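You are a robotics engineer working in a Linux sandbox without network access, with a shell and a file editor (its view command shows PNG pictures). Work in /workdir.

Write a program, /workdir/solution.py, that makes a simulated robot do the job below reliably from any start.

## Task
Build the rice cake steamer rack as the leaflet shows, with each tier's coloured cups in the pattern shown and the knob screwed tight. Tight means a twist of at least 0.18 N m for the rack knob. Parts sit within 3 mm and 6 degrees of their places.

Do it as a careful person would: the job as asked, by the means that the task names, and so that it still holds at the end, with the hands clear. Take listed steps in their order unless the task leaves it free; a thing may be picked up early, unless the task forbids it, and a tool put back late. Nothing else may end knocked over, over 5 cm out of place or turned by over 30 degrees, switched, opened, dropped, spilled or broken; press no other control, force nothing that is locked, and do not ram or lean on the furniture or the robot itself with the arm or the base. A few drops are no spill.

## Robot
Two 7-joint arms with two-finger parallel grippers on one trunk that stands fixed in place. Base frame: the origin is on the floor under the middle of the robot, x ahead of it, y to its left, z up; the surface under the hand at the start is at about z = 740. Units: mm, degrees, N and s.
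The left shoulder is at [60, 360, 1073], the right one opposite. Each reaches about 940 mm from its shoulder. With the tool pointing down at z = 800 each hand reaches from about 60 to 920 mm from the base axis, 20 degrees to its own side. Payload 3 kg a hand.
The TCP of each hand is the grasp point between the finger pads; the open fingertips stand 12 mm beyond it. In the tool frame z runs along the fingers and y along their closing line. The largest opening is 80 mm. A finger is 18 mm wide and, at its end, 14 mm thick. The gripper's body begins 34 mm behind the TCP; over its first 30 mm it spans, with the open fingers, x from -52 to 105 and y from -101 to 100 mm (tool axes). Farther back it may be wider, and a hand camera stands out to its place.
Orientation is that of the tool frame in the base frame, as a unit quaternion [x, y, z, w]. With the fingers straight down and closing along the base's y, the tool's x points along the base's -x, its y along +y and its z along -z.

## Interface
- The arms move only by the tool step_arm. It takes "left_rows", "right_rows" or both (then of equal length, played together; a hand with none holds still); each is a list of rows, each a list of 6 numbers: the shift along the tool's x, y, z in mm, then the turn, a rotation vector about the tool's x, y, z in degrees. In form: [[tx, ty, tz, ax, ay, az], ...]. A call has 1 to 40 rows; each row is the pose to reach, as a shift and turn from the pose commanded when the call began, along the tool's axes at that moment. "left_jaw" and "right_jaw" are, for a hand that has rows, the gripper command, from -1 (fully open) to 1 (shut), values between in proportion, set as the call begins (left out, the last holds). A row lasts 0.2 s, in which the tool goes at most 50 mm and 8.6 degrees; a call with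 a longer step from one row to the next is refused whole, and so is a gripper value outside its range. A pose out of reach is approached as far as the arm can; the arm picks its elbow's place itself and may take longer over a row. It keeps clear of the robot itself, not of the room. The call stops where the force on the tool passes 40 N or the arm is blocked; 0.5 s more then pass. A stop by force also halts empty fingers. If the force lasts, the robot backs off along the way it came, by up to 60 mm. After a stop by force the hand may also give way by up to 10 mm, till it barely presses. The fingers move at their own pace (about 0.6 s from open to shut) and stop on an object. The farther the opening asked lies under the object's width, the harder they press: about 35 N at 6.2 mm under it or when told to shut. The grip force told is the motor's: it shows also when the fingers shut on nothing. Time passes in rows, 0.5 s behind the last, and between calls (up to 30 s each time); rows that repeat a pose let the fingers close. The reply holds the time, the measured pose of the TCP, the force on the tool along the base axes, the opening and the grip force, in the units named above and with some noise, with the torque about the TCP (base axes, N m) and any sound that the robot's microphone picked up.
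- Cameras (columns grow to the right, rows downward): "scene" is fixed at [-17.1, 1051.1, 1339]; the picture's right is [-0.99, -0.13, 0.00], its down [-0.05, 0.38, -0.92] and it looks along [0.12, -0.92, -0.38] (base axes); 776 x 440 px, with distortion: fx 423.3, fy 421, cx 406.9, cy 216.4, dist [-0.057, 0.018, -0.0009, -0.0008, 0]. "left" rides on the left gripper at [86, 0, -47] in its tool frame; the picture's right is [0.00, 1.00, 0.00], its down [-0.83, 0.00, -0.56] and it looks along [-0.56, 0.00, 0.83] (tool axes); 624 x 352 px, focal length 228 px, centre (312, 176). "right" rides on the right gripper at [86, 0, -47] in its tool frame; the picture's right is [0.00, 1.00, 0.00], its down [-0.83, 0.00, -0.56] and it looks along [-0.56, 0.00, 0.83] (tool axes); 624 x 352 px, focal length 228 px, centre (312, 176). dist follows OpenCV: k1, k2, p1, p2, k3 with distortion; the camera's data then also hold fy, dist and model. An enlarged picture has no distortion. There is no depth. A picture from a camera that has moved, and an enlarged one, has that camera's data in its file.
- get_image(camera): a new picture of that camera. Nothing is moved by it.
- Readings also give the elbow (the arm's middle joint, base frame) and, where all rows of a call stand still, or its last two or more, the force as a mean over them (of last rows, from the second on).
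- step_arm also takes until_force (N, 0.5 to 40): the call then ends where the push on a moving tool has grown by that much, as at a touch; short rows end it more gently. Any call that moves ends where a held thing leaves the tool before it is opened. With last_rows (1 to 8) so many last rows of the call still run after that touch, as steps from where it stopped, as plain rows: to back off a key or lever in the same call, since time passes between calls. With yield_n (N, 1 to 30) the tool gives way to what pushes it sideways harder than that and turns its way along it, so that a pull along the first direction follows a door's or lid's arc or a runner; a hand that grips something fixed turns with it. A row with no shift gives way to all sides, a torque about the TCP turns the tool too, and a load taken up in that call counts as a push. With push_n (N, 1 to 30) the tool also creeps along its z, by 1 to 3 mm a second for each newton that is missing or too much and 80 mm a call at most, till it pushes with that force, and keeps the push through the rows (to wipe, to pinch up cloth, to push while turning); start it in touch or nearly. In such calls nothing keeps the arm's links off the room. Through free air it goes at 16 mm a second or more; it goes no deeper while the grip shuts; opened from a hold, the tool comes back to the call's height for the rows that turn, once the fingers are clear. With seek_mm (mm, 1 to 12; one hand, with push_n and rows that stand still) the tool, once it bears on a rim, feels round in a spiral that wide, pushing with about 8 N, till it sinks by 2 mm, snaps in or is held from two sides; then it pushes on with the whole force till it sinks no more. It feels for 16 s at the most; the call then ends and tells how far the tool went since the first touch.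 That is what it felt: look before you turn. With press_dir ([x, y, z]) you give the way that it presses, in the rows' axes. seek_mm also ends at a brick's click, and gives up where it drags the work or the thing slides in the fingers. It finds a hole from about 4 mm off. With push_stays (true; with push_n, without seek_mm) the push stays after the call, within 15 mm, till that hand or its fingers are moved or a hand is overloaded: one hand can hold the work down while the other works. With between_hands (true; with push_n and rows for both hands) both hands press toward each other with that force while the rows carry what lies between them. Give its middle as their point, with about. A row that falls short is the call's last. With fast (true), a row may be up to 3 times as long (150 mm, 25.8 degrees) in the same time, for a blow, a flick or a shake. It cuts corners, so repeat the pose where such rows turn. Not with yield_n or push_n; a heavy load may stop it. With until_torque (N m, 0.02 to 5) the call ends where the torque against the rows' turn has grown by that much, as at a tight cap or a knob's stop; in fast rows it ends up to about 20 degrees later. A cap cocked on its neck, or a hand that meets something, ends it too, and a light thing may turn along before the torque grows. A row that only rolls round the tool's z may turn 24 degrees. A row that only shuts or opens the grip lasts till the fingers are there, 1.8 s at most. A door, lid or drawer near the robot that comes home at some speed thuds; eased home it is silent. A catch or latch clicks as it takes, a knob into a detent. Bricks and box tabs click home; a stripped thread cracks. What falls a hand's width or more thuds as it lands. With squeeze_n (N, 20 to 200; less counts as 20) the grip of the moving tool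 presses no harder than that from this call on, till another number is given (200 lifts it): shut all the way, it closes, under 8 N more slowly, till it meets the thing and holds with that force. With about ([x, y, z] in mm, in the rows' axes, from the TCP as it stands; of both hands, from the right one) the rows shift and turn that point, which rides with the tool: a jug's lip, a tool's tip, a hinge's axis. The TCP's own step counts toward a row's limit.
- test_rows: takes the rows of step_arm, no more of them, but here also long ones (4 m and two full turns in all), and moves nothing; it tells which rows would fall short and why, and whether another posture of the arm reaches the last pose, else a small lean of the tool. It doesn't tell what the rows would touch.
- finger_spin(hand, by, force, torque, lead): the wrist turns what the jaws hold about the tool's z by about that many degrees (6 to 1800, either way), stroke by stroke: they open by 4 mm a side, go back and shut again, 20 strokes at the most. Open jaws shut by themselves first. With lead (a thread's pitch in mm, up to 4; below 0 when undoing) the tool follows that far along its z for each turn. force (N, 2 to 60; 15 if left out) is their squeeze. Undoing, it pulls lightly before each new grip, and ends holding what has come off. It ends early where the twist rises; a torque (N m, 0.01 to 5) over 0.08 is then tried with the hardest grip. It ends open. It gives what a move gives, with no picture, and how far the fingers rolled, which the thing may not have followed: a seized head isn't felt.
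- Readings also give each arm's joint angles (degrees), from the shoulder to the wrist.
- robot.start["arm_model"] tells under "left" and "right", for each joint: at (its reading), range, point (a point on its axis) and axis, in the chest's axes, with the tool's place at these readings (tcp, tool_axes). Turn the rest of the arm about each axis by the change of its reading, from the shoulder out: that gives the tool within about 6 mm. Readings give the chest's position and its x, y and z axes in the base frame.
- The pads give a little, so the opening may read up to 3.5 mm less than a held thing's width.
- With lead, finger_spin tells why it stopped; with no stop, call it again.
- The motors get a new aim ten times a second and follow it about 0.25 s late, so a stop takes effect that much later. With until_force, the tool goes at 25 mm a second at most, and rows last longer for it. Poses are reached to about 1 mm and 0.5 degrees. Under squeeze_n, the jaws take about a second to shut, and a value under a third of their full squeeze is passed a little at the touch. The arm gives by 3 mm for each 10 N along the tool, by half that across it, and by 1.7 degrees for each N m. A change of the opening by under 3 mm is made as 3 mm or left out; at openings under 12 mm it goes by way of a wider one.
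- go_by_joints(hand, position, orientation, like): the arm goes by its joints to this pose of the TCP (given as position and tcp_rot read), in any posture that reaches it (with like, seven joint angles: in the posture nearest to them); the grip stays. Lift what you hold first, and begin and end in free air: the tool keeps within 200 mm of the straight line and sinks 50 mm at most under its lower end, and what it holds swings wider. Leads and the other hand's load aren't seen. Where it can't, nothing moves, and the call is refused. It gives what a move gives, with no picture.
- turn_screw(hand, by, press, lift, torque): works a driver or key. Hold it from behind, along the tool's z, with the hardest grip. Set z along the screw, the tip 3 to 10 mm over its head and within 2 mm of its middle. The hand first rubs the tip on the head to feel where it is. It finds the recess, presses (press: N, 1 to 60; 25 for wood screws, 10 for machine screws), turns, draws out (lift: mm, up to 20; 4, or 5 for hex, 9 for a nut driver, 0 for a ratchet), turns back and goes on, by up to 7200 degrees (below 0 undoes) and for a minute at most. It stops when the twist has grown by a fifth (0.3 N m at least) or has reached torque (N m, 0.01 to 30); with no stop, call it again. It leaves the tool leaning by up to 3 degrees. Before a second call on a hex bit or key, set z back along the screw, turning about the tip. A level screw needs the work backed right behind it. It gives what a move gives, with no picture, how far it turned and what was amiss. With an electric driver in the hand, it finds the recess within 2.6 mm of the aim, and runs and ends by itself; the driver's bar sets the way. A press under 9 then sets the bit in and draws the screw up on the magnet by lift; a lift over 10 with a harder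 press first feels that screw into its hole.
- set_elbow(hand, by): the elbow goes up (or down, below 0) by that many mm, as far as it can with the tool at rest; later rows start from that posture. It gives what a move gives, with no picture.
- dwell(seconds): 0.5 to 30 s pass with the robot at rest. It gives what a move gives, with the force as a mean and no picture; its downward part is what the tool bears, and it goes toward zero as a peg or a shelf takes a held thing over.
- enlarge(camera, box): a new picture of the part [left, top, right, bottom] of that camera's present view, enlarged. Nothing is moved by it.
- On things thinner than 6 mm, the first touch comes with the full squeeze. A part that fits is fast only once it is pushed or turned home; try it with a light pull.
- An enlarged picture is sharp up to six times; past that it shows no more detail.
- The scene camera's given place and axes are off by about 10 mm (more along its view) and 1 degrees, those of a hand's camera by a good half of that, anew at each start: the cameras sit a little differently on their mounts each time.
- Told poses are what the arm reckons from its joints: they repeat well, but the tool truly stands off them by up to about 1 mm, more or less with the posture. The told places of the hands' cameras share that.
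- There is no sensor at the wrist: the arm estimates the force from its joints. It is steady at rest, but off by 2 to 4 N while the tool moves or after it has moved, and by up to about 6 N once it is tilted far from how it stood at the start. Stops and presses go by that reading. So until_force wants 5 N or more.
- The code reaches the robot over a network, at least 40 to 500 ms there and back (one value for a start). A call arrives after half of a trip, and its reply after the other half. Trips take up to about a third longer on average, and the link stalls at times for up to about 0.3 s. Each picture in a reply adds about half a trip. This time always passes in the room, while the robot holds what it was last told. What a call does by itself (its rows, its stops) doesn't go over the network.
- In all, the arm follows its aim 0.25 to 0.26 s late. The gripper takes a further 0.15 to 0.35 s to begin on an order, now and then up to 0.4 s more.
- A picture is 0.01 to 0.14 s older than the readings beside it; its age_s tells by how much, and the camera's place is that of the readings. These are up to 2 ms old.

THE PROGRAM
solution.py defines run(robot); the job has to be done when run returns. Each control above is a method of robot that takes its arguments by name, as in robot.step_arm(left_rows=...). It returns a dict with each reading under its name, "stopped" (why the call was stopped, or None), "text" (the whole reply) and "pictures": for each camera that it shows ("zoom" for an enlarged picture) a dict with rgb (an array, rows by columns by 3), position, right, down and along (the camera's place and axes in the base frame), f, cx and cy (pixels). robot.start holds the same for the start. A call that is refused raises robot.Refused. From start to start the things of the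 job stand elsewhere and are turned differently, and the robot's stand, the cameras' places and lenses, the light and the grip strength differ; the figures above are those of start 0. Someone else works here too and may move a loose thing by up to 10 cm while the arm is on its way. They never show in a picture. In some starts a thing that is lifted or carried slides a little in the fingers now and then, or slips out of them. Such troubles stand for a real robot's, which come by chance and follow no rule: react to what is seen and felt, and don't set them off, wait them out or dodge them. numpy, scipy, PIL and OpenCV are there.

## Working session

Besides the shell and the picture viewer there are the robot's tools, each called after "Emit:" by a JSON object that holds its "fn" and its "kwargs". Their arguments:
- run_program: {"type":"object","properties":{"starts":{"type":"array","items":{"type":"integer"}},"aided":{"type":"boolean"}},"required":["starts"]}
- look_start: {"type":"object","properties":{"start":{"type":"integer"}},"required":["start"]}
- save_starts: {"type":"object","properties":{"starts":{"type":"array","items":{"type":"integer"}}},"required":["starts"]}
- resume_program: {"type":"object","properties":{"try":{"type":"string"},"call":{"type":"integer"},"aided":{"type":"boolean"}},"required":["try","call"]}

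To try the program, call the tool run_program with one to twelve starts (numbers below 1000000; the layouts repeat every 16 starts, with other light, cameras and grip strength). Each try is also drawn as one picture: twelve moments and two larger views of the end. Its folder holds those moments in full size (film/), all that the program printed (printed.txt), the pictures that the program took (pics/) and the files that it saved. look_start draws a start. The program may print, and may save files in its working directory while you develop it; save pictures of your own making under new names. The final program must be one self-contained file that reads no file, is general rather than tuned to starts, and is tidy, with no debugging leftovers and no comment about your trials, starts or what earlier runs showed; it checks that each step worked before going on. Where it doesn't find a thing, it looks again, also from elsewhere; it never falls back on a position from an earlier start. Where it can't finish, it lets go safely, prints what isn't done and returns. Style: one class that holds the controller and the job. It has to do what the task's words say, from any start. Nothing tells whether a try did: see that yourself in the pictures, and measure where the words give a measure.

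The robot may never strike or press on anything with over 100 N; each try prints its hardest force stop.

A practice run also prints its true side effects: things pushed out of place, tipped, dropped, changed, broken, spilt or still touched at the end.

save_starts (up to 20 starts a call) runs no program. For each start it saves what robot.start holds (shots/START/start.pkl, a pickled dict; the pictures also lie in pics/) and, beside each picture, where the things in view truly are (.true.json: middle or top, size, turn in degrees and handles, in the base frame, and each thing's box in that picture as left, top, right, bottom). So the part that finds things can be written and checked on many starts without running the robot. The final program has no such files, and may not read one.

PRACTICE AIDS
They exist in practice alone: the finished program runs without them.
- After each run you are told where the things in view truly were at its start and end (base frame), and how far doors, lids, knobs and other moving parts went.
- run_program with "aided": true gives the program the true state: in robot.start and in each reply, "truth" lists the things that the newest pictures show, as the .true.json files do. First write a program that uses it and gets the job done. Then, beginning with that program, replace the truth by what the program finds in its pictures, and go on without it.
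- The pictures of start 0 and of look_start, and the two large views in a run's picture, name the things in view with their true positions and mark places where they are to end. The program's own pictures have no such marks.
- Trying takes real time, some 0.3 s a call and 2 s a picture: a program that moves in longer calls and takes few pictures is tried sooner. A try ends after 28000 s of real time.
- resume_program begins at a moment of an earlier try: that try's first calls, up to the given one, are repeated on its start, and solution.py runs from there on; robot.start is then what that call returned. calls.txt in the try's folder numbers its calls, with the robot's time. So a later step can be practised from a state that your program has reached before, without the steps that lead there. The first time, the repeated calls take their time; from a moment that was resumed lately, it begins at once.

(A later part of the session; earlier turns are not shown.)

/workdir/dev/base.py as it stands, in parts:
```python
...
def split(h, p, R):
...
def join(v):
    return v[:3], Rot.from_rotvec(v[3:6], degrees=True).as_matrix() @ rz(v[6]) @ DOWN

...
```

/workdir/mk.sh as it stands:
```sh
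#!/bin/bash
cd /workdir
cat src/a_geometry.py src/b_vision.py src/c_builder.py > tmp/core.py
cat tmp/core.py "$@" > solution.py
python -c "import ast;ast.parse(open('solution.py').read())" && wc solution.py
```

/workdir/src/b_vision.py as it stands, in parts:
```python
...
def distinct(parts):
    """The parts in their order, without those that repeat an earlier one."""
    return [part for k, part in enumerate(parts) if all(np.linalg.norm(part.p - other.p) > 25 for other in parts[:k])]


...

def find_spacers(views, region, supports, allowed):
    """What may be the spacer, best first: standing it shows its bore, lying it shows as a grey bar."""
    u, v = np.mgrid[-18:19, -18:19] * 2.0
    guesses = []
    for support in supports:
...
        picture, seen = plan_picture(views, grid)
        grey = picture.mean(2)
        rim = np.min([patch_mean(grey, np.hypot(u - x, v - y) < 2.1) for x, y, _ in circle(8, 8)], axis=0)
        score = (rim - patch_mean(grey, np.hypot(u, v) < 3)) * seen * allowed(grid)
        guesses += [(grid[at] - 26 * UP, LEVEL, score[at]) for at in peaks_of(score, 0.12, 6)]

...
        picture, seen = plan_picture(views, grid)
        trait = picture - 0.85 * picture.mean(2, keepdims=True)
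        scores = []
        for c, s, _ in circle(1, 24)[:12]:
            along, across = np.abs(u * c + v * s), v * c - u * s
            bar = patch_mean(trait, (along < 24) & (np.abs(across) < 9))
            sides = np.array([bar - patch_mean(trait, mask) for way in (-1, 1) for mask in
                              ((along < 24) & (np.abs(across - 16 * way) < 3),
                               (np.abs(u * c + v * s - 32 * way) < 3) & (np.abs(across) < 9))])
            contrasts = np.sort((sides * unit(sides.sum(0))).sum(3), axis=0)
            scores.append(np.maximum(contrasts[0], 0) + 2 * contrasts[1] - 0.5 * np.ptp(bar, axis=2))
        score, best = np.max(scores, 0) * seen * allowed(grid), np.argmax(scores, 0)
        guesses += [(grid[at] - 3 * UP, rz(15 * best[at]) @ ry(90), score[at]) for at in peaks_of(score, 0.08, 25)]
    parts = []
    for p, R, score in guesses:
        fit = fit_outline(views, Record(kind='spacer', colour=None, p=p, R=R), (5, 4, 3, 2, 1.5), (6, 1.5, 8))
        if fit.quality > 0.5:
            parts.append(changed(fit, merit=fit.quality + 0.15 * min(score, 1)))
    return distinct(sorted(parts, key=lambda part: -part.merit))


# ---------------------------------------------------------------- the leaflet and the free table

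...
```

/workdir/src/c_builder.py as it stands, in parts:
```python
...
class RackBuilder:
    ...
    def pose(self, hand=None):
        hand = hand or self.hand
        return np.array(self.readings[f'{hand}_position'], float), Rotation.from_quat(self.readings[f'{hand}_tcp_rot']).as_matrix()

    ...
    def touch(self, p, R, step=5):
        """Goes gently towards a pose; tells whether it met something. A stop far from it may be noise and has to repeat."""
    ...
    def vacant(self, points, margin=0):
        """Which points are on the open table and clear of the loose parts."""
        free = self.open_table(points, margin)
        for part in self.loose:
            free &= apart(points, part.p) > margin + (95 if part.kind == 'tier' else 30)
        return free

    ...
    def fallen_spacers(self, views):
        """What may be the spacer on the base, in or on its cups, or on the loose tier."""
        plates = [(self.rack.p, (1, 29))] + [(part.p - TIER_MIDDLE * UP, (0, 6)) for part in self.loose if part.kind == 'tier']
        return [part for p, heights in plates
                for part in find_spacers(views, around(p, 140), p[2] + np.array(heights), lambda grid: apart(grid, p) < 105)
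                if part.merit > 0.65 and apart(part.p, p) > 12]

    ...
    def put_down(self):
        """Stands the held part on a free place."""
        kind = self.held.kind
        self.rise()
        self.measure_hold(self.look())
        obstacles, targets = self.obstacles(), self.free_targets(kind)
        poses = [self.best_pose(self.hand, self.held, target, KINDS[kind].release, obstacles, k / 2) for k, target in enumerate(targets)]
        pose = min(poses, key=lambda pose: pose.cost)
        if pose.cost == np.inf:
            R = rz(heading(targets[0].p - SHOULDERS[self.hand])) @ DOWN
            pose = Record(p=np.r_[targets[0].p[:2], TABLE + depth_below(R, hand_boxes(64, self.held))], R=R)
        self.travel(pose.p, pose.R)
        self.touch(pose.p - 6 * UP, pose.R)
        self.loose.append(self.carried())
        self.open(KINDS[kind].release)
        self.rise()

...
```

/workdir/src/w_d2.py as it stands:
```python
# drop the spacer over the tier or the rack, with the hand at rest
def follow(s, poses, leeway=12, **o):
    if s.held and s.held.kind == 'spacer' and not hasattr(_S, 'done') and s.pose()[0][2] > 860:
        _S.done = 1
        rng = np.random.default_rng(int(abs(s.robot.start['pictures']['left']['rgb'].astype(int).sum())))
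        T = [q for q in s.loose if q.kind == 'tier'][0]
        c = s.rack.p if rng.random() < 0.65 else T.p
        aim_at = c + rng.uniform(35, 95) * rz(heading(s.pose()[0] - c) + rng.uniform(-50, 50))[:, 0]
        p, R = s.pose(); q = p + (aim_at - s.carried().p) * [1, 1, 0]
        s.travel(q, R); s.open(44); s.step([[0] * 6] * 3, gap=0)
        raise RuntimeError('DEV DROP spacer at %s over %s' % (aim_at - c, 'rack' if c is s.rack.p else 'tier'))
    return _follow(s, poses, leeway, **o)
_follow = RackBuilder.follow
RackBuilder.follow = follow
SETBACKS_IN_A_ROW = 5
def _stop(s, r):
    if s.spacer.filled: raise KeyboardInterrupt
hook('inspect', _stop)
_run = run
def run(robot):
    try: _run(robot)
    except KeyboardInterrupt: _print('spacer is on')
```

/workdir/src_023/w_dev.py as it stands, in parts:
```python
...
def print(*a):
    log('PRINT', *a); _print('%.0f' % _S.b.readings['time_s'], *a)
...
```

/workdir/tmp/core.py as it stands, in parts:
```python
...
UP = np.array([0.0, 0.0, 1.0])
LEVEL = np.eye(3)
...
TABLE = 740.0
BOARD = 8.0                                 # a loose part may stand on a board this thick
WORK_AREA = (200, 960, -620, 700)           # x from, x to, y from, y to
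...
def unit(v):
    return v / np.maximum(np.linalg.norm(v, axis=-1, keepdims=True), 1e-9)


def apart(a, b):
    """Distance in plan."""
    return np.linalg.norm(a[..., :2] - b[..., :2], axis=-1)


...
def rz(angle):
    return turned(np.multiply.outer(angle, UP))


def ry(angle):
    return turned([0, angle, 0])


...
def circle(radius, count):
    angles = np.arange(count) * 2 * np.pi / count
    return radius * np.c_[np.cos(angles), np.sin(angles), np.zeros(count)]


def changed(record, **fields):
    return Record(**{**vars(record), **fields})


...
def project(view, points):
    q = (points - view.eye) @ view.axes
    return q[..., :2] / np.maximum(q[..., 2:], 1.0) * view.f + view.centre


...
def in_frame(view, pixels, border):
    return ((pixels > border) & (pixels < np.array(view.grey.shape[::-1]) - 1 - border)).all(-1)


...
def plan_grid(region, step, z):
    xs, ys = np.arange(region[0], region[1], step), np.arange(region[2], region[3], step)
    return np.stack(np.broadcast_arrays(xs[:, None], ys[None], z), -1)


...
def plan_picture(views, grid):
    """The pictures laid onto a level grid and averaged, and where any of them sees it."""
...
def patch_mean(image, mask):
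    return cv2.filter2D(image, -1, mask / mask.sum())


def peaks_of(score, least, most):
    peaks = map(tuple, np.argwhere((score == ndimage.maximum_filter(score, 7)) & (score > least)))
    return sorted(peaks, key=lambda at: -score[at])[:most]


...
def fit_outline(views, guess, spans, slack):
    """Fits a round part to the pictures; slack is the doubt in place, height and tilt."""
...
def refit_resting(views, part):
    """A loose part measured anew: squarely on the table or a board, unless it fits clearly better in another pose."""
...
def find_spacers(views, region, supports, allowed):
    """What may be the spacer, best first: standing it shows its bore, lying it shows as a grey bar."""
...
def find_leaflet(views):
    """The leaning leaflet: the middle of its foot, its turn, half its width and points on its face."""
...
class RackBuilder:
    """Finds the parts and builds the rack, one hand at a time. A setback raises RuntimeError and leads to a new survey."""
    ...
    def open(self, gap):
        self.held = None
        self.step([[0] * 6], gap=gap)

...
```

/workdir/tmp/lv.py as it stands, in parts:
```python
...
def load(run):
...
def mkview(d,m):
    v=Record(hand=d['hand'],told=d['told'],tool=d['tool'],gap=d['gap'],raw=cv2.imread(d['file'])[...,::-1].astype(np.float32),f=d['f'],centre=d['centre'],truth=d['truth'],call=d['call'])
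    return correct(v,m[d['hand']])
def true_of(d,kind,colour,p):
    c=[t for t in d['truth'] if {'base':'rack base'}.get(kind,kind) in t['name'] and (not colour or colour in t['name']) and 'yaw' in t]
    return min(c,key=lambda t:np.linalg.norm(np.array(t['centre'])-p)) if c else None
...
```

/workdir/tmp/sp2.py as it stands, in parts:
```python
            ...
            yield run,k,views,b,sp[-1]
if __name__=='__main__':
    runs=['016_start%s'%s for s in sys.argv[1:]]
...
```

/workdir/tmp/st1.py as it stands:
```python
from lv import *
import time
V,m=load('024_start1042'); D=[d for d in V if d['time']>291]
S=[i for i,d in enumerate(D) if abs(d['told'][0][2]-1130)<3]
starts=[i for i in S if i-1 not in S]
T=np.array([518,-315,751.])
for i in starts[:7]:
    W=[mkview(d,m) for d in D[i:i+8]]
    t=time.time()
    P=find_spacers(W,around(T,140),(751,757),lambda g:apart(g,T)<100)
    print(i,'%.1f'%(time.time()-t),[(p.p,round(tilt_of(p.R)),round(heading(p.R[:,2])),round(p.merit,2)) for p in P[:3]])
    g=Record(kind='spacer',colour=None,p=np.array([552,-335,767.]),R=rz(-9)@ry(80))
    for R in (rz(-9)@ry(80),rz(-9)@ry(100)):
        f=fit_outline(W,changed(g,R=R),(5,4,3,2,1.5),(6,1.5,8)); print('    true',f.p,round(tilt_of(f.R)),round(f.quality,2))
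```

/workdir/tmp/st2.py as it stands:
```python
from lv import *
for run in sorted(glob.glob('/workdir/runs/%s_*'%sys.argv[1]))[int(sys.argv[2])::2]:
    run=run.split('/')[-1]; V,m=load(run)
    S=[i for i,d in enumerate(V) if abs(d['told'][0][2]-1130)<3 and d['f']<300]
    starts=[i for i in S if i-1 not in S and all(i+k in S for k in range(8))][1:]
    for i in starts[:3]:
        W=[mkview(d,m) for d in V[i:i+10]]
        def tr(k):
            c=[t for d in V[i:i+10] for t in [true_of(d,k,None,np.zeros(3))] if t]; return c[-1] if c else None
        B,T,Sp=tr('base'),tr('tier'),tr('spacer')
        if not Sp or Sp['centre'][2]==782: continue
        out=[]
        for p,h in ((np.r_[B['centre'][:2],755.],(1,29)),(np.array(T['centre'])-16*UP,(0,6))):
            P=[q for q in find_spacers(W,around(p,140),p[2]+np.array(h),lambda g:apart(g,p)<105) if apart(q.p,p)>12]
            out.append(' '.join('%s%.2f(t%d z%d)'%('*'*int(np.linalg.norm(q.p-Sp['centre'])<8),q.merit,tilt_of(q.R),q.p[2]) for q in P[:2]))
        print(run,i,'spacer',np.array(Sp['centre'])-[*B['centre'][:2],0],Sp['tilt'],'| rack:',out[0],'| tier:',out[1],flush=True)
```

```bash
cd /workdir && for r in 1025 1042 1093 1144; do echo == $r; awk '/DEV DROP spacer|arm fell short/{f=1} f' runs/025_start$r/dev.txt | grep -E "PRINT|PLAN|shut|     +spacer " | cut -c1-150 | head -9; done; echo; grep -B9 -A4 "arm fell short" runs/025_start1025/dev.txt | cut -c1-220
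```

```text
== 1025
 375.4 #227 PRINT Setback: the left arm fell short
 421.6 #254       spacer [ 584.  -535.3  758.8] tilt93.3 q0.57 m0.57 err[  84.  -368.3 -159.2] T.tilt90 T.yaw-2
 421.6 #254       spacer [ 957.5 -567.9  758.7] tilt88.5 q0.60 m0.53 err[ 457.5 -400.9 -159.3] T.tilt90 T.yaw-2
 421.6 #254       spacer [ 916.  -557.4  766.4] tilt5.0 q0.61 m0.49 err[ 416.  -390.4 -151.6] T.tilt90 T.yaw-2
 421.6 #254 PLAN 1 ('right', ' spacer [ 584.  -535.3  758.8] tilt86.7 q0.57', 'pitch -45', 44, np.float64(8.4))
 438.6 #256 PLAN 1 None
 438.6 #256 PLAN 6 None
 438.6 #256 PLAN 1 ('right', ' spacer [ 916.  -557.4  766.4] tilt5.0 q0.61', 'pitch 45', 44, np.float64(11.7))
 447.9 #260 PRINT Setback: no spacer is in sight and in reach
== 1042
 300.1 #192 PRINT Setback: DEV DROP spacer at [ -6.2 -54.7   0. ] over rack
 329.3 #214       spacer [ 900.8 -312.6  758.4] tilt90.5 q0.54 m0.58 err[ 364.8 -112.6   -3.6] T.tilt119 T.yaw3
 329.3 #214 PLAN 1 None
 329.3 #214 PLAN 6 None
 329.3 #214 PRINT Setback: no spacer is in sight and in reach
 381.5 #239       spacer [895.9 231.5 750.9] tilt87.9 q0.62 m0.66 err[359.9 431.5 -11.1] T.tilt119 T.yaw3
 381.5 #239       spacer [ 555.6 -206.   758.4] tilt86.1 q0.51 m0.55 err[19.6 -6.  -3.6] T.tilt119 T.yaw3
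 381.5 #239 PLAN 1 None
 381.5 #239 PLAN 6 None
== 1093
 314.3 #215 PRINT Setback: DEV DROP spacer at [-93.5  -6.5   0. ] over rack
 343.4 #237       spacer [522.6  -9.5 750.8] tilt89.3 q0.52 m0.61 err[-2.4  1.5  0.8] T.tilt90 T.yaw-76
 343.4 #237 PLAN 1 ('right', ' spacer [522.6  -9.5 750.8] tilt90.7 q0.52', 'pitch 70', 44, np.float64(21.7))
 358.2 #241 PRINT Setback: no spacer is in sight and in reach
 386.1 #263       spacer [ 933.1 -211.   750.8] tilt88.8 q0.52 m0.64 err[ 408.1 -200.     0.8] T.tilt90 T.yaw-76
 386.1 #263 PLAN 1 None
 386.1 #263 PLAN 6 None
 386.1 #263 PRINT Setback: no spacer is in sight and in reach
 425.6 #284       spacer [ 913.4 -211.7  750.6] tilt87.9 q0.59 m0.55 err[ 388.4 -200.7    0.6] T.tilt90 T.yaw-76
== 1144
 302.5 #186 PRINT Setback: DEV DROP spacer at [-37.2  80.    0. ] over tier
 337.3 #208       spacer [539.2 -51.6 757.4] tilt90.6 q0.52 m0.59 err[-2.8  0.4  7.4] T.tilt90 T.yaw-164
 337.3 #208 PLAN 1 ('right', ' spacer [539.2 -51.6 757.4] tilt89.4 q0.52', 'pitch -55', 44, np.float64(21.4))
 355.1 #212 PLAN 1 None
 355.1 #212 PLAN 6 None
 355.1 #212 PRINT Setback: no spacer is in sight and in reach
 389.1 #234       spacer [896.9 312.6 765.9] tilt4.6 q0.53 m0.55 err[354.9 364.6  15.9] T.tilt90 T.yaw-164
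 389.1 #234 PLAN 1 None
 389.1 #234 PLAN 6 None

 355.4 #215 PLAN 1 ('left', ' spacer [ 350.1 -179.7  749.7] tilt88.1 q0.79', 'pitch -55', 44, np.float64(23.1))
 358.2 #217     fit 1 (4, 2.5, 6)  spacer [ 349.8 -179.7  749.6] tilt87.6 q0.61 err[-0.2  1.3 -0.4] T.tilt90 T.yaw-2
 358.2 #217     fit 1 (4, 0.5, 3)  spacer [ 349.8 -179.1  750.5] tilt89.7 q0.69 err[-0.2  1.9  0.5] T.tilt90 T.yaw-2
 358.2 #217     fit 1 (4, 0.5, 3)  spacer [ 349.2 -178.9  758.5] tilt89.5 q0.61 err[-0.8  2.1  8.5] T.tilt90 T.yaw-2
 360.9 #219     fit 2 (4, 2.5, 6)  spacer [ 350.  -180.1  748.9] tilt87.7 q0.64 err[-0.   0.9 -1.1] T.tilt90 T.yaw-2
 360.9 #219     fit 2 (4, 0.5, 3)  spacer [ 349.9 -179.6  750.4] tilt91.0 q0.64 err[-0.1  1.4  0.4] T.tilt90 T.yaw-2
 360.9 #219     fit 2 (4, 0.5, 3)  spacer [ 349.  -179.5  758.5] tilt90.7 q0.56 err[-1.   1.5  8.5] T.tilt90 T.yaw-2
 370.7 #225   shut spacer [349.6, -195.5, 755.8] 21.10 38.10
 373.3 #227    reply left [499.8, -181.8, 923.7] [-1.0, -1.2, 1.1] 21.10 ['left hand out of reach, approached as far as the arm can: row 5 (row 5: the arm is stretched; short by 32.0 mm and 0.0 degrees)'] 
 375.4 #227 PRINT Setback: the left arm fell short
 375.4 #228   hold before [ 9.4  0.  13.9] [-0.819, 0.0, -0.574]
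 375.4 #228   hold [ 9.2  0.2 13. ] [-0.797, 0.002, -0.604] 21.10  spacer [ 500.6 -166.7  918.5] tilt88.7 q0.88 err[0.6 0.3 0.5] T.tilt90 T.yaw-2
 379.3 #230    reply left [392.2, 195.3, 784.1] [-0.2, 0.2, -0.8] 21.10 ["stopped in row 30 (left hand): the force on the tool changed by as much as was asked; the commanded pose now lies on the row's line, as far along 
 385.9 #231    reply left [392.6, 195.2, 783.1] [-0.8, 0.3, 1.4] 21.10 ["stopped in row 2 (left hand): the force on the tool changed by as much as was asked; the commanded pose now lies on the row's line, as far along as
```

```bash
cd /workdir && grep -A22 "arm fell short" runs/025_start1025/dev.txt | tail -19 | cut -c1-200 | grep -v " cup " ; grep -A6 "^ 343.4 #237 PLAN" runs/025_start1093/dev.txt | cut -c1-150; cd tmp; cat > crop.py <<'E'
from lv import *
def crops(items,w=150,h=110,s=2,cols=4):
    ims=[]
    for run,calls in items:
        V,m=load(run)
        for d in V:
            if d['call'] not in calls: continue
            v=mkview(d,m); t=true_of(d,'spacer',None,np.zeros(3))
            if not t: continue
            c=project(v,np.array(t['centre'],float)); k=v.f/228
            if not in_frame(v,c,0): continue
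            im=cv2.getRectSubPix(np.clip(v.rgb[...,::-1],0,255).astype(np.uint8),(int(w*k),int(h*k)),tuple(map(float,c)))
            im=cv2.resize(im,(w*s,h*s),interpolation=cv2.INTER_CUBIC); cv2.putText(im,run[-4:]+' '+str(d['call']),(3,16),0,.5,(0,0,255),2); ims.append(im)
    while len(ims)%cols: ims.append(0*ims[0])
    cv2.imwrite('a.png',np.vstack([np.hstack(ims[i:i+cols]) for i in range(0,len(ims),cols)]))
if __name__=='__main__':
    crops([('025_start1093',range(220,242)),('025_start1144',range(200,213)),('025_start1042',range(208,216))],120,88,2,5)
E
python crop.py
```

```text
 385.9 #231    reply left [392.6, 195.2, 783.1] [-0.8, 0.3, 1.4] 21.10 ["stopped in row 2 (left hand): the force on the tool changed by as much as was asked; the commanded pose now lies on the row's l
 418.4 #252   track True 140 [553.6 -79.3 755. ] -101.41 -101.41 err[1.6 0.7 0. ] T.tilt0 T.yaw-101
 421.6 #254   track True 140 [553.6 -79.1 755. ] -101.40 -101.40 err[1.6 0.9 0. ] T.tilt0 T.yaw-101
 421.6 #254   sits True pink 0 off [0.4 0.4 0.7]
 421.6 #254   sits True green 1 off [-0.3 -0.   0.1]
 421.6 #254   sits True pink 2 off [-1.8  0.7 -0.4]
 421.6 #254   sits True green 3 off [-1.1  1.4 -0.4]
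 421.6 #254   sits True pink 4 off [ 0.5 -0.5  0.1]
 421.6 #254   sits True green 5 off [ 0.6 -0.   0.3]
 421.6 #254     fit 2 (4, 3, 5)  spacer [555.3 -76.7 781.9] tilt5.3 q0.31 err[ 172.3 -277.7   23.9] T.tilt90 T.yaw64
 421.6 #254 SURVEY 3 rack [553.6 -79.1 755. ] -101.40 leaflet (array([754. , -52.6, 740. ]), 227) mounts {'right': (array([ 1.5,  4.7,  5.9, -0.2, -0.2,  0.1]), [1.0, 1.0, 1.0]), 'left': (array([-3.9,
 421.6 #254       tier [ 538.6 -359.6  766.2] tilt0.2 q-1.00 m1.76 err[ 1.6  0.4 -0.8] T.tilt0 T.yaw-94
 343.4 #237 PLAN 1 ('right', ' spacer [522.6  -9.5 750.8] tilt90.7 q0.52', 'pitch 70', 44, np.float64(21.7))
 355.7 #239     fit 1 (4, 2.5, 6)  spacer [523.2  -8.8 750.8] tilt90.3 q0.38 err[-1.8  2.2  0.8] T.tilt90 T.yaw-76
 355.7 #239     fit 1 (4, 0.5, 3)  spacer [522.4  -8.8 750.5] tilt89.8 q0.41 err[-2.6  2.2  0.5] T.tilt90 T.yaw-76
 355.7 #239     fit 1 (4, 0.5, 3)  spacer [523.   -9.2 758.5] tilt90.5 q0.27 err[-2.   1.8  8.5] T.tilt90 T.yaw-76
 358.2 #241     fit 2 (4, 2.5, 6)  spacer [522.4  -8.2 750.5] tilt92.6 q0.41 err[-2.6  2.8  0.5] T.tilt90 T.yaw-76
 358.2 #241     fit 2 (4, 0.5, 3)  spacer [522.6  -7.9 750.6] tilt90.7 q0.39 err[-2.4  3.1  0.6] T.tilt90 T.yaw-76
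 358.2 #241     fit 2 (4, 0.5, 3)  spacer [520.8  -8.3 758.5] tilt87.2 q0.32 err[-4.2  2.7  8.5] T.tilt90 T.yaw-76
```

View /workdir/tmp/a.png

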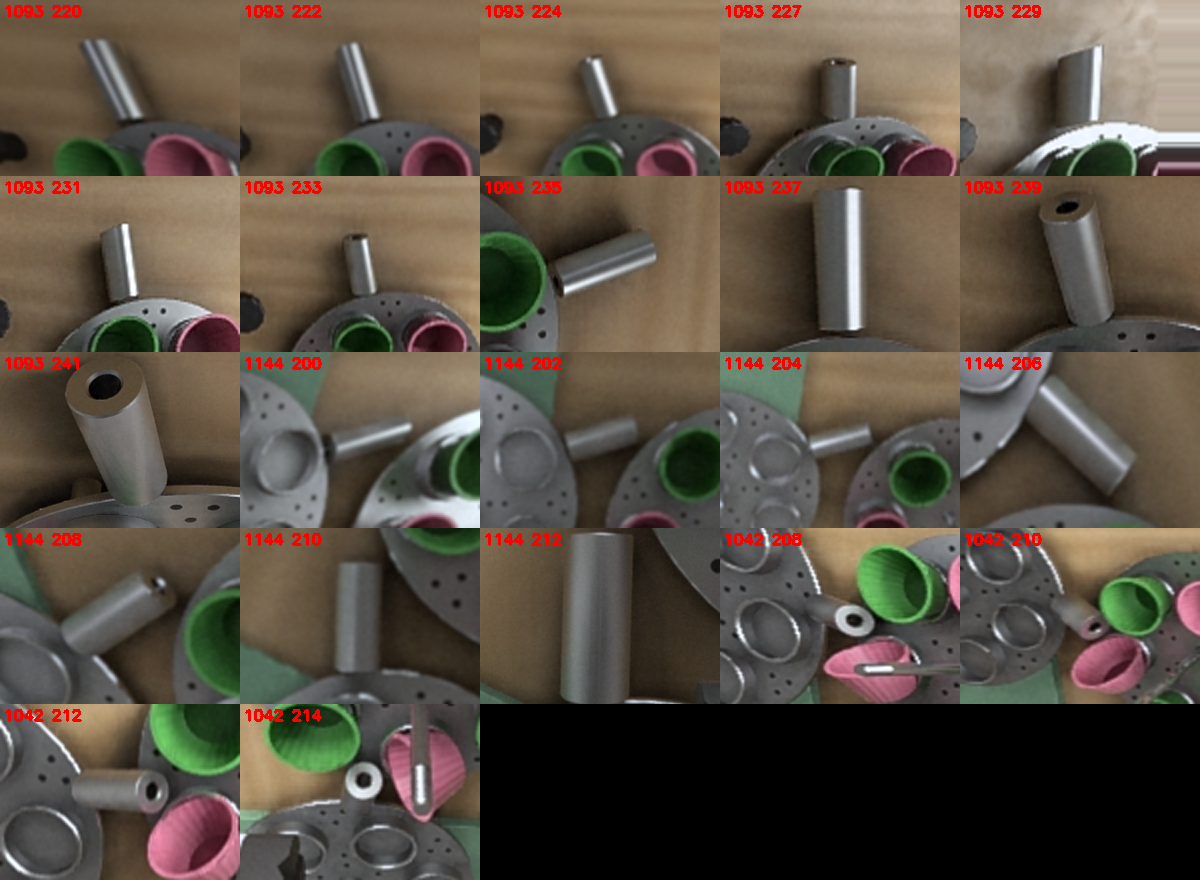

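```bash
cd /workdir/tmp; cat > spset.py <<'E'
"""collects surveys with a loose spacer"""
from lv import *
out=[]
for run in sorted(glob.glob('/workdir/runs/0*')):
    run=run.split('/')[-1]
    if int(run[:3])<15 or not glob.glob(f'/workdir/runs/{run}/views.pkl'): continue
    try: V,m=load(run)
    except Exception as e: continue
    if len(m)<2: continue
    S=[i for i,d in enumerate(V) if abs(d['told'][0][2]-1130)<4 and d['f']<300]
    starts=[i for i in S if i-1 not in S and all(i+k in S for k in range(8))]
    n=0
    for i in starts:
        T={}
        for d in V[i:i+8]:
            for t in d['truth']:
                if 'yaw' in t and 'centre' in t: T[t['name'],tuple(np.round(np.array(t['centre'])/8))]=t
        T=list(T.values()); Sp=[t for t in T if 'spacer' in t['name']]; B=[t for t in T if 'rack base' in t['name']]
        if len(Sp)!=1 or len(B)!=1 or Sp[0]['centre'][2]>778: continue
        if any('tier' in t['name'] and apart(np.array(t['centre']),np.array(Sp[0]['centre']))<95 for t in T) or Sp[0]['tilt'] not in (0,90): continue
        n+=1
        if n>5: break
        out.append((run,i,T))
pickle.dump(out,open('spset.pkl','wb'))
import collections
print(len(out),collections.Counter((t['tilt'],t['centre'][2]) for r,i,T in out for t in T if 'spacer' in t['name']))
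E
python spset.py
cat > spev.py <<'E'
"""spev.py <half> <tag>: true and false merits of the spacer finder"""
from lv import *
import core,os
if len(sys.argv)>3: exec(open(sys.argv[3]).read(),vars(core))
res=[]; last=None
for n,(run,i,T) in enumerate(pickle.load(open('spset.pkl','rb'))):
    Sp=[t for t in T if 'spacer' in t['name']][0]
    if n%2!=int(sys.argv[1]) or (Sp['tilt']==0 and n%6>1): continue
    if last!=run: V,m=load(run); last=run
    W=[mkview(d,m) for d in V[i:i+8]]
    b=RackBuilder.__new__(RackBuilder); b.rack=Record(p=np.r_[[t for t in T if 'rack base' in t['name']][0]['centre'][:2],755.])
    f=f'cache_{run}_{i}.pkl'
    if not os.path.exists(f): pickle.dump(find_leaflet(W),open(f,'wb'))
    b.leaflet=pickle.load(open(f,'rb'))
    b.loose=[Record(kind=k,p=np.array(t['centre'],float)) for t in T for k in ('cup','tier','knob') if k in t['name'] and 'box' not in t['name']]
    P=core.find_spacers(W,WORK_AREA,(TABLE,TABLE+BOARD),b.vacant)
    for q in P: q.merit-=max(apart(q.p,b.rack.p)-350,0)/1500
    good=[q for q in P if np.linalg.norm(q.p-Sp['centre'])<12]; bad=[q for q in P if np.linalg.norm(q.p-Sp['centre'])>40]
    res.append((run,i,Sp['tilt'],Sp['centre'][2],good[0].merit if good else 0,np.linalg.norm(good[0].p-Sp['centre']) if good else 99,max([q.merit for q in bad],default=0)))
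pickle.dump(res,open(f'spev_{sys.argv[2]}_{sys.argv[1]}.pkl','wb'))
E
cat > spshow.py <<'E'
import pickle,sys,numpy as np
for tag in sys.argv[1:]:
    R=sorted(sum([pickle.load(open(f'spev_{tag}_{h}.pkl','rb')) for h in (0,1)],[]),key=lambda r:r[4]-r[6])
    print(tag,len(R),'lost',sum(r[4]<=r[6] for r in R),'lying median true %.2f false %.2f'%tuple(np.median([(r[4],r[6]) for r in R if r[2]],axis=0)),'err>4:',sum(4<r[5]<99 for r in R))
    print('   ',' | '.join('%s/%d t%d z%d %.2f:%.2f'%(r[0].replace('_start','-'),r[1],r[2],r[3],r[4],r[6]) for r in R[:14]))
E
time (python spev.py 0 base & python spev.py 1 base; wait); python spshow.py base
```

```text
100 Counter({(0, 766.0): 61, (90, 750.0): 26, (0, 774.0): 9, (90, 758.0): 4})
base 52 lost 6 lying median true 0.78 false 0.52 err>4: 1
    025-1025/82 t90 z758 0.00:0.68 | 025-1025/69 t90 z758 0.00:0.57 | 025-1025/93 t90 z758 0.00:0.56 | 025-1144/62 t90 z750 0.00:0.55 | 016-38/60 t90 z750 0.00:0.43 | 025-1093/90 t90 z750 0.62:0.70 | 025-1093/80 t90 z750 0.67:0.65 | 025-1144/82 t90 z750 0.64:0.61 | 025-1144/72 t90 z750 0.63:0.59 | 016-38/50 t90 z750 0.63:0.55 | 016-38/72 t90 z750 0.67:0.55 | 025-1144/50 t90 z750 0.59:0.43 | 016-38/82 t90 z750 0.64:0.46 | 024-1179/62 t90 z750 0.90:0.68
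real	3m7.490s
user	6m6.118s
sys	0m3.372s
```

```bash
cd /workdir/tmp; python - <<'E'
from crop import *
V,m=load('025_start1025'); V2,_=load('016_start38')
crops([('025_start1025',[d['call'] for d in V[69:77]]),('016_start38',[d['call'] for d in V2[60:68]])],120,88,2,5)
print([ (t['name'],t['centre']) for t in V[70]['truth'] if 'centre' in t and apart(np.array(t['centre']),np.array([383,201.]))<90])
E
```

```text
[('spacer tube', [383.0, 201.0, 758.0])]
```

View /workdir/tmp/a.png

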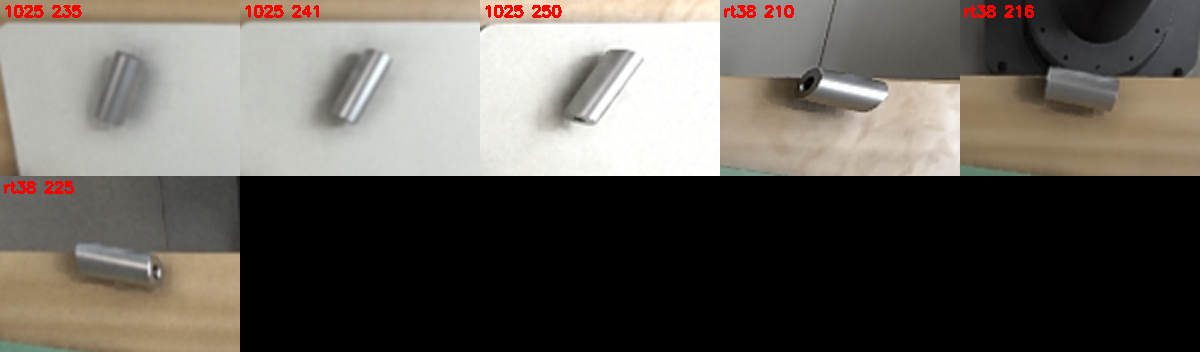

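```bash
cd /workdir/tmp; cat > spg.py <<'E'
from lv import *
u,v=np.mgrid[-18:19,-18:19]*2.0
def barscore(picture,k):
    trait=picture-k*picture.mean(2,keepdims=True); scores=[]
    for c,s,_ in circle(1,24)[:12]:
        along,across=np.abs(u*c+v*s),v*c-u*s
        bar=patch_mean(trait,(along<24)&(np.abs(across)<9))
        sides=np.array([bar-patch_mean(trait,mask) for way in (-1,1) for mask in ((along<24)&(np.abs(across-16*way)<3),(np.abs(u*c+v*s-32*way)<3)&(np.abs(across)<9))])
        con=np.sort((sides*unit(sides.sum(0))).sum(3),axis=0)
        scores.append(np.maximum(con[0],0)+2*con[1]-0.5*np.ptp(bar,axis=2))
    return np.max(scores,0)
last=None
for n,(run,i,T) in enumerate([c for c in pickle.load(open('spset.pkl','rb')) if [t for t in c[2] if 'spacer' in t['name']][0]['tilt']]):
    Sp=[t for t in T if 'spacer' in t['name']][0]
    if n%2!=int(sys.argv[1]): continue
    if last!=run: V,m=load(run); last=run
    W=[mkview(d,m) for d in V[i:i+8]]
    b=RackBuilder.__new__(RackBuilder); b.rack=Record(p=np.r_[[t for t in T if 'rack base' in t['name']][0]['centre'][:2],755.])
    b.leaflet=pickle.load(open(f'cache_{run}_{i}.pkl','rb'))
    b.loose=[Record(kind=k,p=np.array(t['centre'],float)) for t in T for k in ('cup','tier','knob') if k in t['name'] and 'box' not in t['name']]
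    c=np.array(Sp['centre'],float); grid=plan_grid(WORK_AREA,2.,c[2]+4); pic,seen=plan_picture(W,grid); out=[]
    for k in (0.85,0.6,0.3):
        sc=barscore(pic,k)*seen*b.vacant(grid); P=peaks_of(sc,0.01,400); r=[j for j,at in enumerate(P) if apart(grid[at],c)<7]
        out.append('%3d(%.2f)'%(r[0],sc[P[r[0]]]) if r else ' none    ')
    q=max(fit_outline(W,Record(kind='spacer',colour=None,p=c,R=rz(h)@ry(90)),(5,4,3,2,1.5),(6,1.5,8)).quality for h in (Sp['yaw'],Sp['yaw']+90))
    print('%-14s %3d z%d'%(run,i,c[2]),*out,'q%.2f'%q,flush=True)
E
(python spg.py 0 & python spg.py 1; wait) | sort
```

```text
016_start38      0 z750   7(0.52)  61(0.45) 129(0.47) q0.85
016_start38     50 z750  17(0.40)  12(0.71)  14(1.07) q0.87
016_start38     60 z750  31(0.36)  16(0.64)   8(1.14) q0.84
016_start38     72 z750  13(0.48)   4(1.03)   4(1.62) q0.95
016_start38     82 z750  24(0.35)  20(0.58)  19(0.96) q0.82
016_start45      0 z750   3(0.67)   0(1.33)   0(2.24) q0.74
016_start45     38 z750   2(0.70)   0(1.37)   0(2.31) q0.85
016_start45     60 z750   7(0.59)   0(1.16)   0(1.93) q0.77
016_start45     81 z758  13(0.50)  45(0.64)  48(0.95) q0.76
019_start38      0 z750   7(0.52)  60(0.45) 110(0.50) q0.80
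019_start38     23 z750   8(0.53)  57(0.47) 124(0.52) q0.84
019_start45      0 z750   2(0.67)   0(1.33)   0(2.24) q0.72
019_start49      0 z750   4(0.50)  34(0.51) 152(0.43) q0.67
020_start54      0 z750   8(0.56)  37(0.54)  91(0.61) q0.86
020_start61      0 z750   1(0.74)   0(1.30)   0(2.03) q0.80
022_start422     0 z750   7(0.54)  52(0.49) 158(0.43) q0.79
024_start1179   50 z750   9(0.56)  76(0.48)  none     q0.79
024_start1179   62 z750  16(0.55)  66(0.47)  none     q0.81
025_start1025    0 z750   4(0.50)  32(0.53)  84(0.62) q0.79
025_start1025   49 z750  10(0.49)  24(0.55)  68(0.61) q0.77
025_start1025   69 z758  none      none      none     q0.83
025_start1025   82 z758  none      none      none     q0.82
025_start1025   93 z758  none      none      none     q0.82
025_start1093   68 z750   6(0.59)   6(0.83)   6(1.19) q0.76
025_start1093   80 z750   8(0.59)   5(0.88)   5(1.29) q0.68
025_start1093   90 z750   7(0.59)   3(0.87)   2(1.27) q0.72
025_start1144   50 z750   7(0.52)   5(0.70)   4(1.14) q0.72
025_start1144   62 z750   9(0.50)   4(0.73)   2(1.18) q0.72
025_start1144   72 z750   9(0.51)   6(0.73)   5(1.19) q0.74
025_start1144   82 z750   6(0.54)   3(0.80)   2(1.30) q0.73
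```

```bash
cd /workdir/tmp; python - <<'E'
s=open('spg.py').read()
a=s.index('def barscore'); b=s.index('last=None')
s=s[:a]+'''u,v=np.mgrid[-24:25,-24:25]*2.0
def barscore(picture,k):
    gx,gy=np.gradient(picture.mean(2)); scores=[]
    for c,s,_ in circle(1,24)[:12]:
        along,across=u*c+v*s,np.abs(v*c-u*s)
        A,B=np.abs(gy*c-gx*s),np.abs(gx*c+gy*s)
        streak=(np.sqrt(A)-np.sqrt(B) if k==1 else np.minimum(A,0.08)-np.minimum(B,0.08) if k==2 else A-2*B).astype(np.float32)
        mid=np.minimum(*(patch_mean(streak,(np.abs(along)<22)&(np.abs(v*c-u*s-7*way)<7)) for way in (-1,1)))
        ends=np.maximum(*(patch_mean(streak,(np.abs(along-40*way)<8)&(across<14)) for way in (-1,1)))
        scores.append(mid-np.maximum(ends,0))
    return np.max(scores,0)
'''+s[b:]
s=s.replace('for k in (0.85,0.6,0.3)','for k in (1,2,3)').replace('peaks_of(sc,0.01,400)','peaks_of(sc,0.001,400)').replace('(%.2f)','(%.3f)')
s=s.replace("    q=max(","    q=0 and max(")
open('spg2.py','w').write(s)
E
(python spg2.py 0 & python spg2.py 1; wait) | sort | cut -c1-58
```

```text
016_start38      0 z750  none       0(0.039)   9(0.039) q0
016_start38     50 z750   1(0.146)  none       4(0.046) q0
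016_start38     60 z750   0(0.165)   0(0.042)   1(0.059) q
016_start38     72 z750   0(0.176)   1(0.040)   4(0.064) q
016_start38     82 z750   0(0.151)   1(0.038)   1(0.057) q
016_start45      0 z750   0(0.254)   0(0.052)   0(0.128) q
016_start45     38 z750   0(0.257)   0(0.054)   0(0.121) q
016_start45     60 z750   0(0.255)   0(0.056)   0(0.121) q
016_start45     81 z758   0(0.236)   0(0.057)   0(0.104) q
019_start38      0 z750  none      none       4(0.047) q0.
019_start38     23 z750   0(0.134)   0(0.039)   9(0.039) q
019_start45      0 z750   0(0.272)   0(0.058)   0(0.128) q
019_start49      0 z750   0(0.162)   1(0.043)   1(0.053) q
020_start54      0 z750   0(0.189)   0(0.046)   0(0.069) q
020_start61      0 z750   0(0.241)   0(0.053)   0(0.122) q
022_start422     0 z750   0(0.149)   1(0.036)   1(0.056) q
024_start1179   50 z750   0(0.170)   0(0.046)   0(0.063) q
024_start1179   62 z750   0(0.167)   1(0.038)   2(0.064) q
025_start1025    0 z750   0(0.211)   0(0.055)   0(0.085) q
025_start1025   49 z750   0(0.207)   0(0.051)   0(0.080) q
025_start1025   69 z758   0(0.178)   0(0.047)   1(0.065) q
025_start1025   82 z758   0(0.190)   0(0.049)   2(0.071) q
025_start1025   93 z758   0(0.160)   0(0.046)   0(0.053) q
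025_start1093   68 z750   0(0.237)   0(0.059)   0(0.103) q
025_start1093   80 z750   0(0.234)   0(0.056)   0(0.104) q
025_start1093   90 z750   0(0.247)   0(0.058)   0(0.108) q
025_start1144   50 z750   0(0.151)   0(0.040)   0(0.085) q
025_start1144   62 z750   0(0.142)   0(0.037)   0(0.080) q
025_start1144   72 z750   0(0.163)   0(0.044)   0(0.079) q
025_start1144   82 z750   0(0.142)   0(0.038)   0(0.080) q
```

```bash
cd /workdir && python - <<'E'
p='src/b_vision.py'; s=open(p).read()
a=s.index("def find_spacers("); b=s.index("# ---------------------------------------------------------------- the leaflet")
s=s[:a]+'''def find_spacers(views, region, supports, allowed):
    """What may be the spacer, best first: standing it shows its bore, lying it shows streaks along its length."""
    u, v = np.mgrid[-24:25, -24:25] * 2.0
    guesses = []
    for support in supports:
        grid = plan_grid(region, 2.0, support + 52)
        picture, seen = plan_picture(views, grid)
        rim = np.min([patch_mean(picture.mean(2), np.hypot(u - x, v - y) < 2.1) for x, y, _ in circle(8, 8)], axis=0)
        score = (rim - patch_mean(picture.mean(2), np.hypot(u, v) < 3)) * seen * allowed(grid)
        guesses += [(grid[at] - 26 * UP, LEVEL, 0.15 * min(score[at], 1)) for at in peaks_of(score, 0.12, 6)]

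        grid = plan_grid(region, 2.0, support + 14)
        picture, seen = plan_picture(views, grid)
        (dx, dy), scores = np.gradient(picture.mean(2)), []
        for c, s, _ in circle(1, 24)[:12]:
            along, across = u * c + v * s, v * c - u * s
            streaks = np.sqrt(np.abs(dy * c - dx * s)) - np.sqrt(np.abs(dx * c + dy * s))
            halves = [patch_mean(streaks, (np.abs(along) < 22) & (np.abs(across - 7 * way) < 7)) for way in (-1, 1)]
            beyond = [patch_mean(streaks, (np.abs(along - 40 * way) < 8) & (np.abs(across) < 14)) for way in (-1, 1)]
            scores.append(np.min(halves, 0) - np.maximum(np.max(beyond, 0), 0))
        score, best = np.max(scores, 0) * seen * allowed(grid), np.argmax(scores, 0)
        guesses += [(grid[at] - 3 * UP + rz(15 * best[at]) @ aside, rz(15 * best[at]) @ ry(90), score[at])
                    for at in peaks_of(score, 0.07, 6) for aside in (0 * UP, *circle(6, 6))]
    parts = []
    for p, R, bonus in guesses:
        fit = fit_outline(views, Record(kind='spacer', colour=None, p=p, R=R), (5, 4, 3, 2, 1.5), (6, 1.5, 8))
        if fit.quality > 0.5:
            parts.append(changed(fit, merit=fit.quality + bonus))
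    return distinct(sorted(parts, key=lambda part: -part.merit))


'''+s[b:]
open(p,'w').write(s)
E
./mk.sh; cd tmp; time (python spev.py 0 streak & python spev.py 1 streak; wait); python spshow.py streak; python st1.py | grep -v true | cut -c1-170
```

```text
 1480  9318 74146 solution.py
streak 52 lost 0 lying median true 0.98 false 0.53 err>4: 1
    019-38/0 t90 z750 0.75:0.49 | 025-1144/82 t90 z750 0.88:0.62 | 019-49/0 t90 z750 0.83:0.57 | 016-45/81 t90 z758 1.02:0.74 | 025-1144/62 t90 z750 0.87:0.55 | 025-1144/72 t90 z750 0.89:0.54 | 025-1025/49 t90 z750 0.99:0.63 | 025-1144/50 t90 z750 0.88:0.51 | 020-61/0 t90 z750 1.06:0.69 | 016-38/60 t90 z750 1.02:0.63 | 016-38/50 t90 z750 0.95:0.56 | 016-45/60 t90 z750 1.00:0.60 | 025-1025/93 t90 z758 0.97:0.57 | 025-1093/90 t90 z750 0.98:0.56
0 0.9 [(array([ 552.4, -335. ,  767.7]), 93, 168, np.float64(0.89)), (array([ 520.2, -316.3,  776.8]), 6, -7, np.float32(0.63)), (array([ 562.9, -283.2,  761.2]), 90, 14,
10 0.9 [(array([ 552.4, -337.3,  766.3]), 93, 165, np.float64(0.83)), (array([ 558.3, -284.7,  760.9]), 92, 13, np.float64(0.59))]
22 0.6 [(array([ 551.3, -337.1,  763.3]), 91, 166, np.float64(0.84)), (array([ 509. , -297.3,  783.9]), 2, -23, np.float32(0.58))]
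32 0.9 [(array([ 552.3, -334.2,  767.9]), 89, 165, np.float64(0.84)), (array([ 519.6, -316.3,  776.9]), 5, -7, np.float32(0.63)), (array([ 558. , -285.4,  761.1]), 90, 16
42 0.9 [(array([ 553.3, -337.5,  761.8]), 95, 168, np.float64(0.89)), (array([ 558.9, -284.1,  761.2]), 89, 15, np.float64(0.58)), (array([ 525. , -319.8,  776.8]), 2, 67
52 0.9 [(array([ 549. , -333.3,  768.2]), 90, 166, np.float64(0.87)), (array([ 565.5, -282.4,  762.2]), 90, 46, np.float64(0.61)), (array([ 511.3, -317.7,  783. ]), 6, -1
63 0.7 [(array([ 552.1, -335.9,  767.5]), 94, 166, np.float64(0.82)), (array([ 520.4, -317.7,  776. ]), 4, -40, np.float32(0.64))]
real	1m50.937s
user	3m35.576s
sys	0m2.411s
```

```bash
cd /workdir/tmp; cat > spc.py <<'E'
from lv import *
runs=sorted({c[0] for c in pickle.load(open('spset.pkl','rb')) if [t for t in c[2] if 'spacer' in t['name']][0]['tilt']})
rng=np.random.default_rng(0)
for run in runs[int(sys.argv[1])::2]:
    V,m=load(run)
    for i,d in enumerate(V):
        t=true_of(d,'spacer',None,np.zeros(3))
        if not(450<d['f']<460 and t and t['tilt']==90 and apart(d['tool'][0],np.array(t['centre']))<45): continue
        W=[mkview(x,m) for x in V[i-1:i+1]]; c=np.array(t['centre'],float)+[0,0,.8]
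        h=max((t['yaw'],t['yaw']+90),key=lambda h:fit_outline(W,Record(kind='spacer',colour=None,p=c,R=rz(h)@ry(90)),(5,4,3,2,1.5),(6,1.5,8)).quality)
        out=[]
        for k in range(5):
            g=Record(kind='spacer',colour=None,p=c+rng.normal(size=3)*[1.5,1.5,.5]*(k>0),R=rz(h+rng.normal()*2*(k>0))@ry(90))
            f=refit_resting(W,changed(refit_resting(W[:1],g),R=g.R)); e=(f.p-c)@(rz(h))
            out.append('%.2f[%4.1f %4.1f %4.1f]'%(f.quality,*e))
        print('%-14s'%run,d['call'],*out,flush=True)
E
(python spc.py 0 & python spc.py 1; wait) | sort
```

```text
016_start38    176 0.72[ 1.1 -0.7 -0.4] 0.72[ 1.1 -0.7 -0.4] 0.72[ 1.1 -0.7 -0.4] 0.71[ 1.1 -0.7 -0.4] 0.72[ 1.1 -0.7 -0.4]
016_start45    222 0.55[-0.2 -1.1 -0.4] 0.56[-0.3  0.2 -0.5] 0.55[-0.2 -1.1 -0.4] 0.55[-0.2 -1.1 -0.4] 0.56[-0.3  0.2 -0.5]
016_start45    285 0.62[ 0.4  0.7 -0.4] 0.55[ 0.5 -0.4 -0.4] 0.62[ 0.4  0.7 -0.4] 0.62[ 0.4  0.7 -0.4] 0.63[ 0.4  0.7 -0.4]
019_start38    209 0.77[ 1.0 -0.6 -0.3] 0.78[ 1.0 -0.6 -0.3] 0.77[ 1.0 -0.6 -0.3] 0.77[ 1.0 -0.6 -0.3] 0.77[ 1.0 -0.6 -0.3]
019_start45    186 0.79[-1.2  0.4  0.1] 0.79[-1.2  0.4  0.1] 0.78[-1.1  0.4  0.1] 0.79[-1.2  0.4  0.1] 0.79[-1.2  0.4  0.1]
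019_start49    180 0.68[-0.1 -1.3 -0.3] 0.69[ 0.3 -1.7  7.8] 0.69[-0.1 -1.2 -0.3] 0.70[-0.1 -1.3 -0.3] 0.69[-0.1 -1.2 -0.3]
020_start54    176 0.77[ 0.6  0.1 -0.4] 0.77[ 0.6  0.1 -0.4] 0.77[ 0.6  0.1 -0.4] 0.78[ 0.6  0.1 -0.4] 0.77[ 0.6  0.1 -0.4]
020_start61    229 0.66[-0.5 -0.2 -0.4] 0.61[-0.7 -1.1 -0.5] 0.61[-0.7 -1.1 -0.5] 0.61[-0.5 -1.0 -1.9] 0.60[-0.7 -1.1 -0.5]
022_start422   176 0.80[ 1.0  0.2 -0.5] 0.80[ 1.0  0.2 -0.5] 0.80[ 1.0  0.2 -0.5] 0.80[ 1.0  0.2 -0.5] 0.79[ 1.0  0.2 -0.5]
024_start1179  215 0.80[ 0.4  0.9 -0.4] 0.79[ 0.4  0.9 -0.4] 0.79[ 0.4  0.9 -0.4] 0.79[ 0.4  0.9 -0.4] 0.79[ 0.4  0.9 -0.4]
024_start1179  245 0.77[ 0.2  1.3 -0.4] 0.77[ 0.2  1.3 -0.4] 0.77[ 0.2  1.3 -0.4] 0.78[ 0.2  1.3 -0.4] 0.77[ 0.2  1.3 -0.4]
025_start1025  219 0.63[ 1.4  0.2 -0.4] 0.64[ 1.4  0.2 -0.4] 0.64[ 1.4  0.2 -0.4] 0.65[ 1.4  0.2 -0.4] 0.61[ 1.4  0.2 -0.4]
025_start1093  241 0.79[-0.4  1.0 -0.5] 0.78[-0.4  1.0 -0.5] 0.78[-0.4  1.0 -0.5] 0.78[-0.3  1.0 -0.5] 0.78[-0.3  1.0 -0.5]
025_start1144  212 0.83[-0.7 -0.9 -0.3] 0.83[-0.7 -0.9 -0.3] 0.83[-0.7 -0.9 -0.3] 0.83[-0.7 -0.9 -0.3] 0.83[-0.7 -0.9 -0.3]
```

```bash
cd /workdir && python - <<'E'
p='src/c_builder.py'; s=open(p).read()
def rep(a,b,n=1):
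    global s
    assert s.count(a)==n,(a,s.count(a)); s=s.replace(a,b)
rep("""        self.touch(pose.p - 6 * UP, pose.R)
""","""        if not self.touch(pose.p + (BOARD + 4) * UP, pose.R):
            self.touch(pose.p - 4 * UP, pose.R, 1.2)
""")
open(p,'w').write(s)
E
./mk.sh; cd tmp; (python st2.py 024 0 & python st2.py 024 1; wait; python st2.py 025 0 & python st2.py 025 1; wait) | cut -c1-170 | sort
```

```text
 1481  9329 74217 solution.py
024_start1008 50 spacer [-170.  -61.  766.] 0 | rack: 0.64(t85 z767) 0.60(t91 z794) | tier: 0.58(t1 z782)
024_start1042 52 spacer [ -23. -232.  767.] 80 | rack:  | tier: *0.85(t90 z764) 0.54(t9 z777)
024_start1042 62 spacer [ -23. -232.  767.] 80 | rack: 0.61(t91 z766) 0.60(t92 z768) | tier: *0.79(t92 z761)
024_start1042 74 spacer [ -23. -232.  767.] 80 | rack: 0.53(t3 z809) | tier: *0.87(t99 z763) 0.58(t3 z783)
024_start1076 53 spacer [-108.   17.  766.] 0 | rack:  | tier: 
024_start1127 50 spacer [-206. -364.  766.] 0 | rack:  | tier: 
024_start1179 50 spacer [-203. -146.  750.] 90 | rack:  | tier: 0.55(t6 z782)
024_start1179 62 spacer [-203. -146.  750.] 90 | rack:  | tier: 
025_start1025 49 spacer [-202. -101.  750.] 90 | rack: 0.58(t87 z765) | tier: 
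025_start1025 69 spacer [-169.  281.  758.] 90 | rack:  | tier: 
025_start1025 82 spacer [-169.  281.  758.] 90 | rack:  | tier: 0.52(t1 z777)
025_start1042 52 spacer [-39. -97. 762.] 119 | rack: 0.62(t91 z794) 0.54(t1 z780) | tier: 0.59(t91 z760) 0.58(t86 z762)
025_start1042 62 spacer [-39. -97. 762.] 119 | rack: *0.64(t95 z764) 0.61(t86 z768) | tier: *0.62(t85 z761) 0.54(t2 z783)
025_start1042 72 spacer [-39. -97. 762.] 119 | rack: 0.63(t96 z768) 0.59(t91 z766) | tier: 
025_start1093 16 spacer [-199. -131.  766.] 0 | rack:  | tier: 0.53(t3 z782)
025_start1093 68 spacer [-120.  -30.  750.] 90 | rack: 0.59(t88 z765) 0.59(t90 z794) | tier: 
025_start1093 80 spacer [-120.  -30.  750.] 90 | rack: 0.60(t92 z766) | tier: 
025_start1161 50 spacer [ 126. -151.  756.] 102 | rack: 0.59(t90 z767) 0.59(t93 z766) | tier: 0.55(t2 z777)
```

```bash
cd /workdir && sed -i 's/if part.merit > 0.65 and apart(part.p, p) > 12/if part.merit > 0.7 and apart(part.p, p) > 12/' src/c_builder.py && sed -i "s/s.travel(q, R); s.open(44)/s.attempt(lambda: s.travel(q, R)); s.open(44)/" src/w_d2.py && ./mk.sh src/w_dev.py src/w_d2.py
```

```text
 1589 10189 81298 solution.py
```

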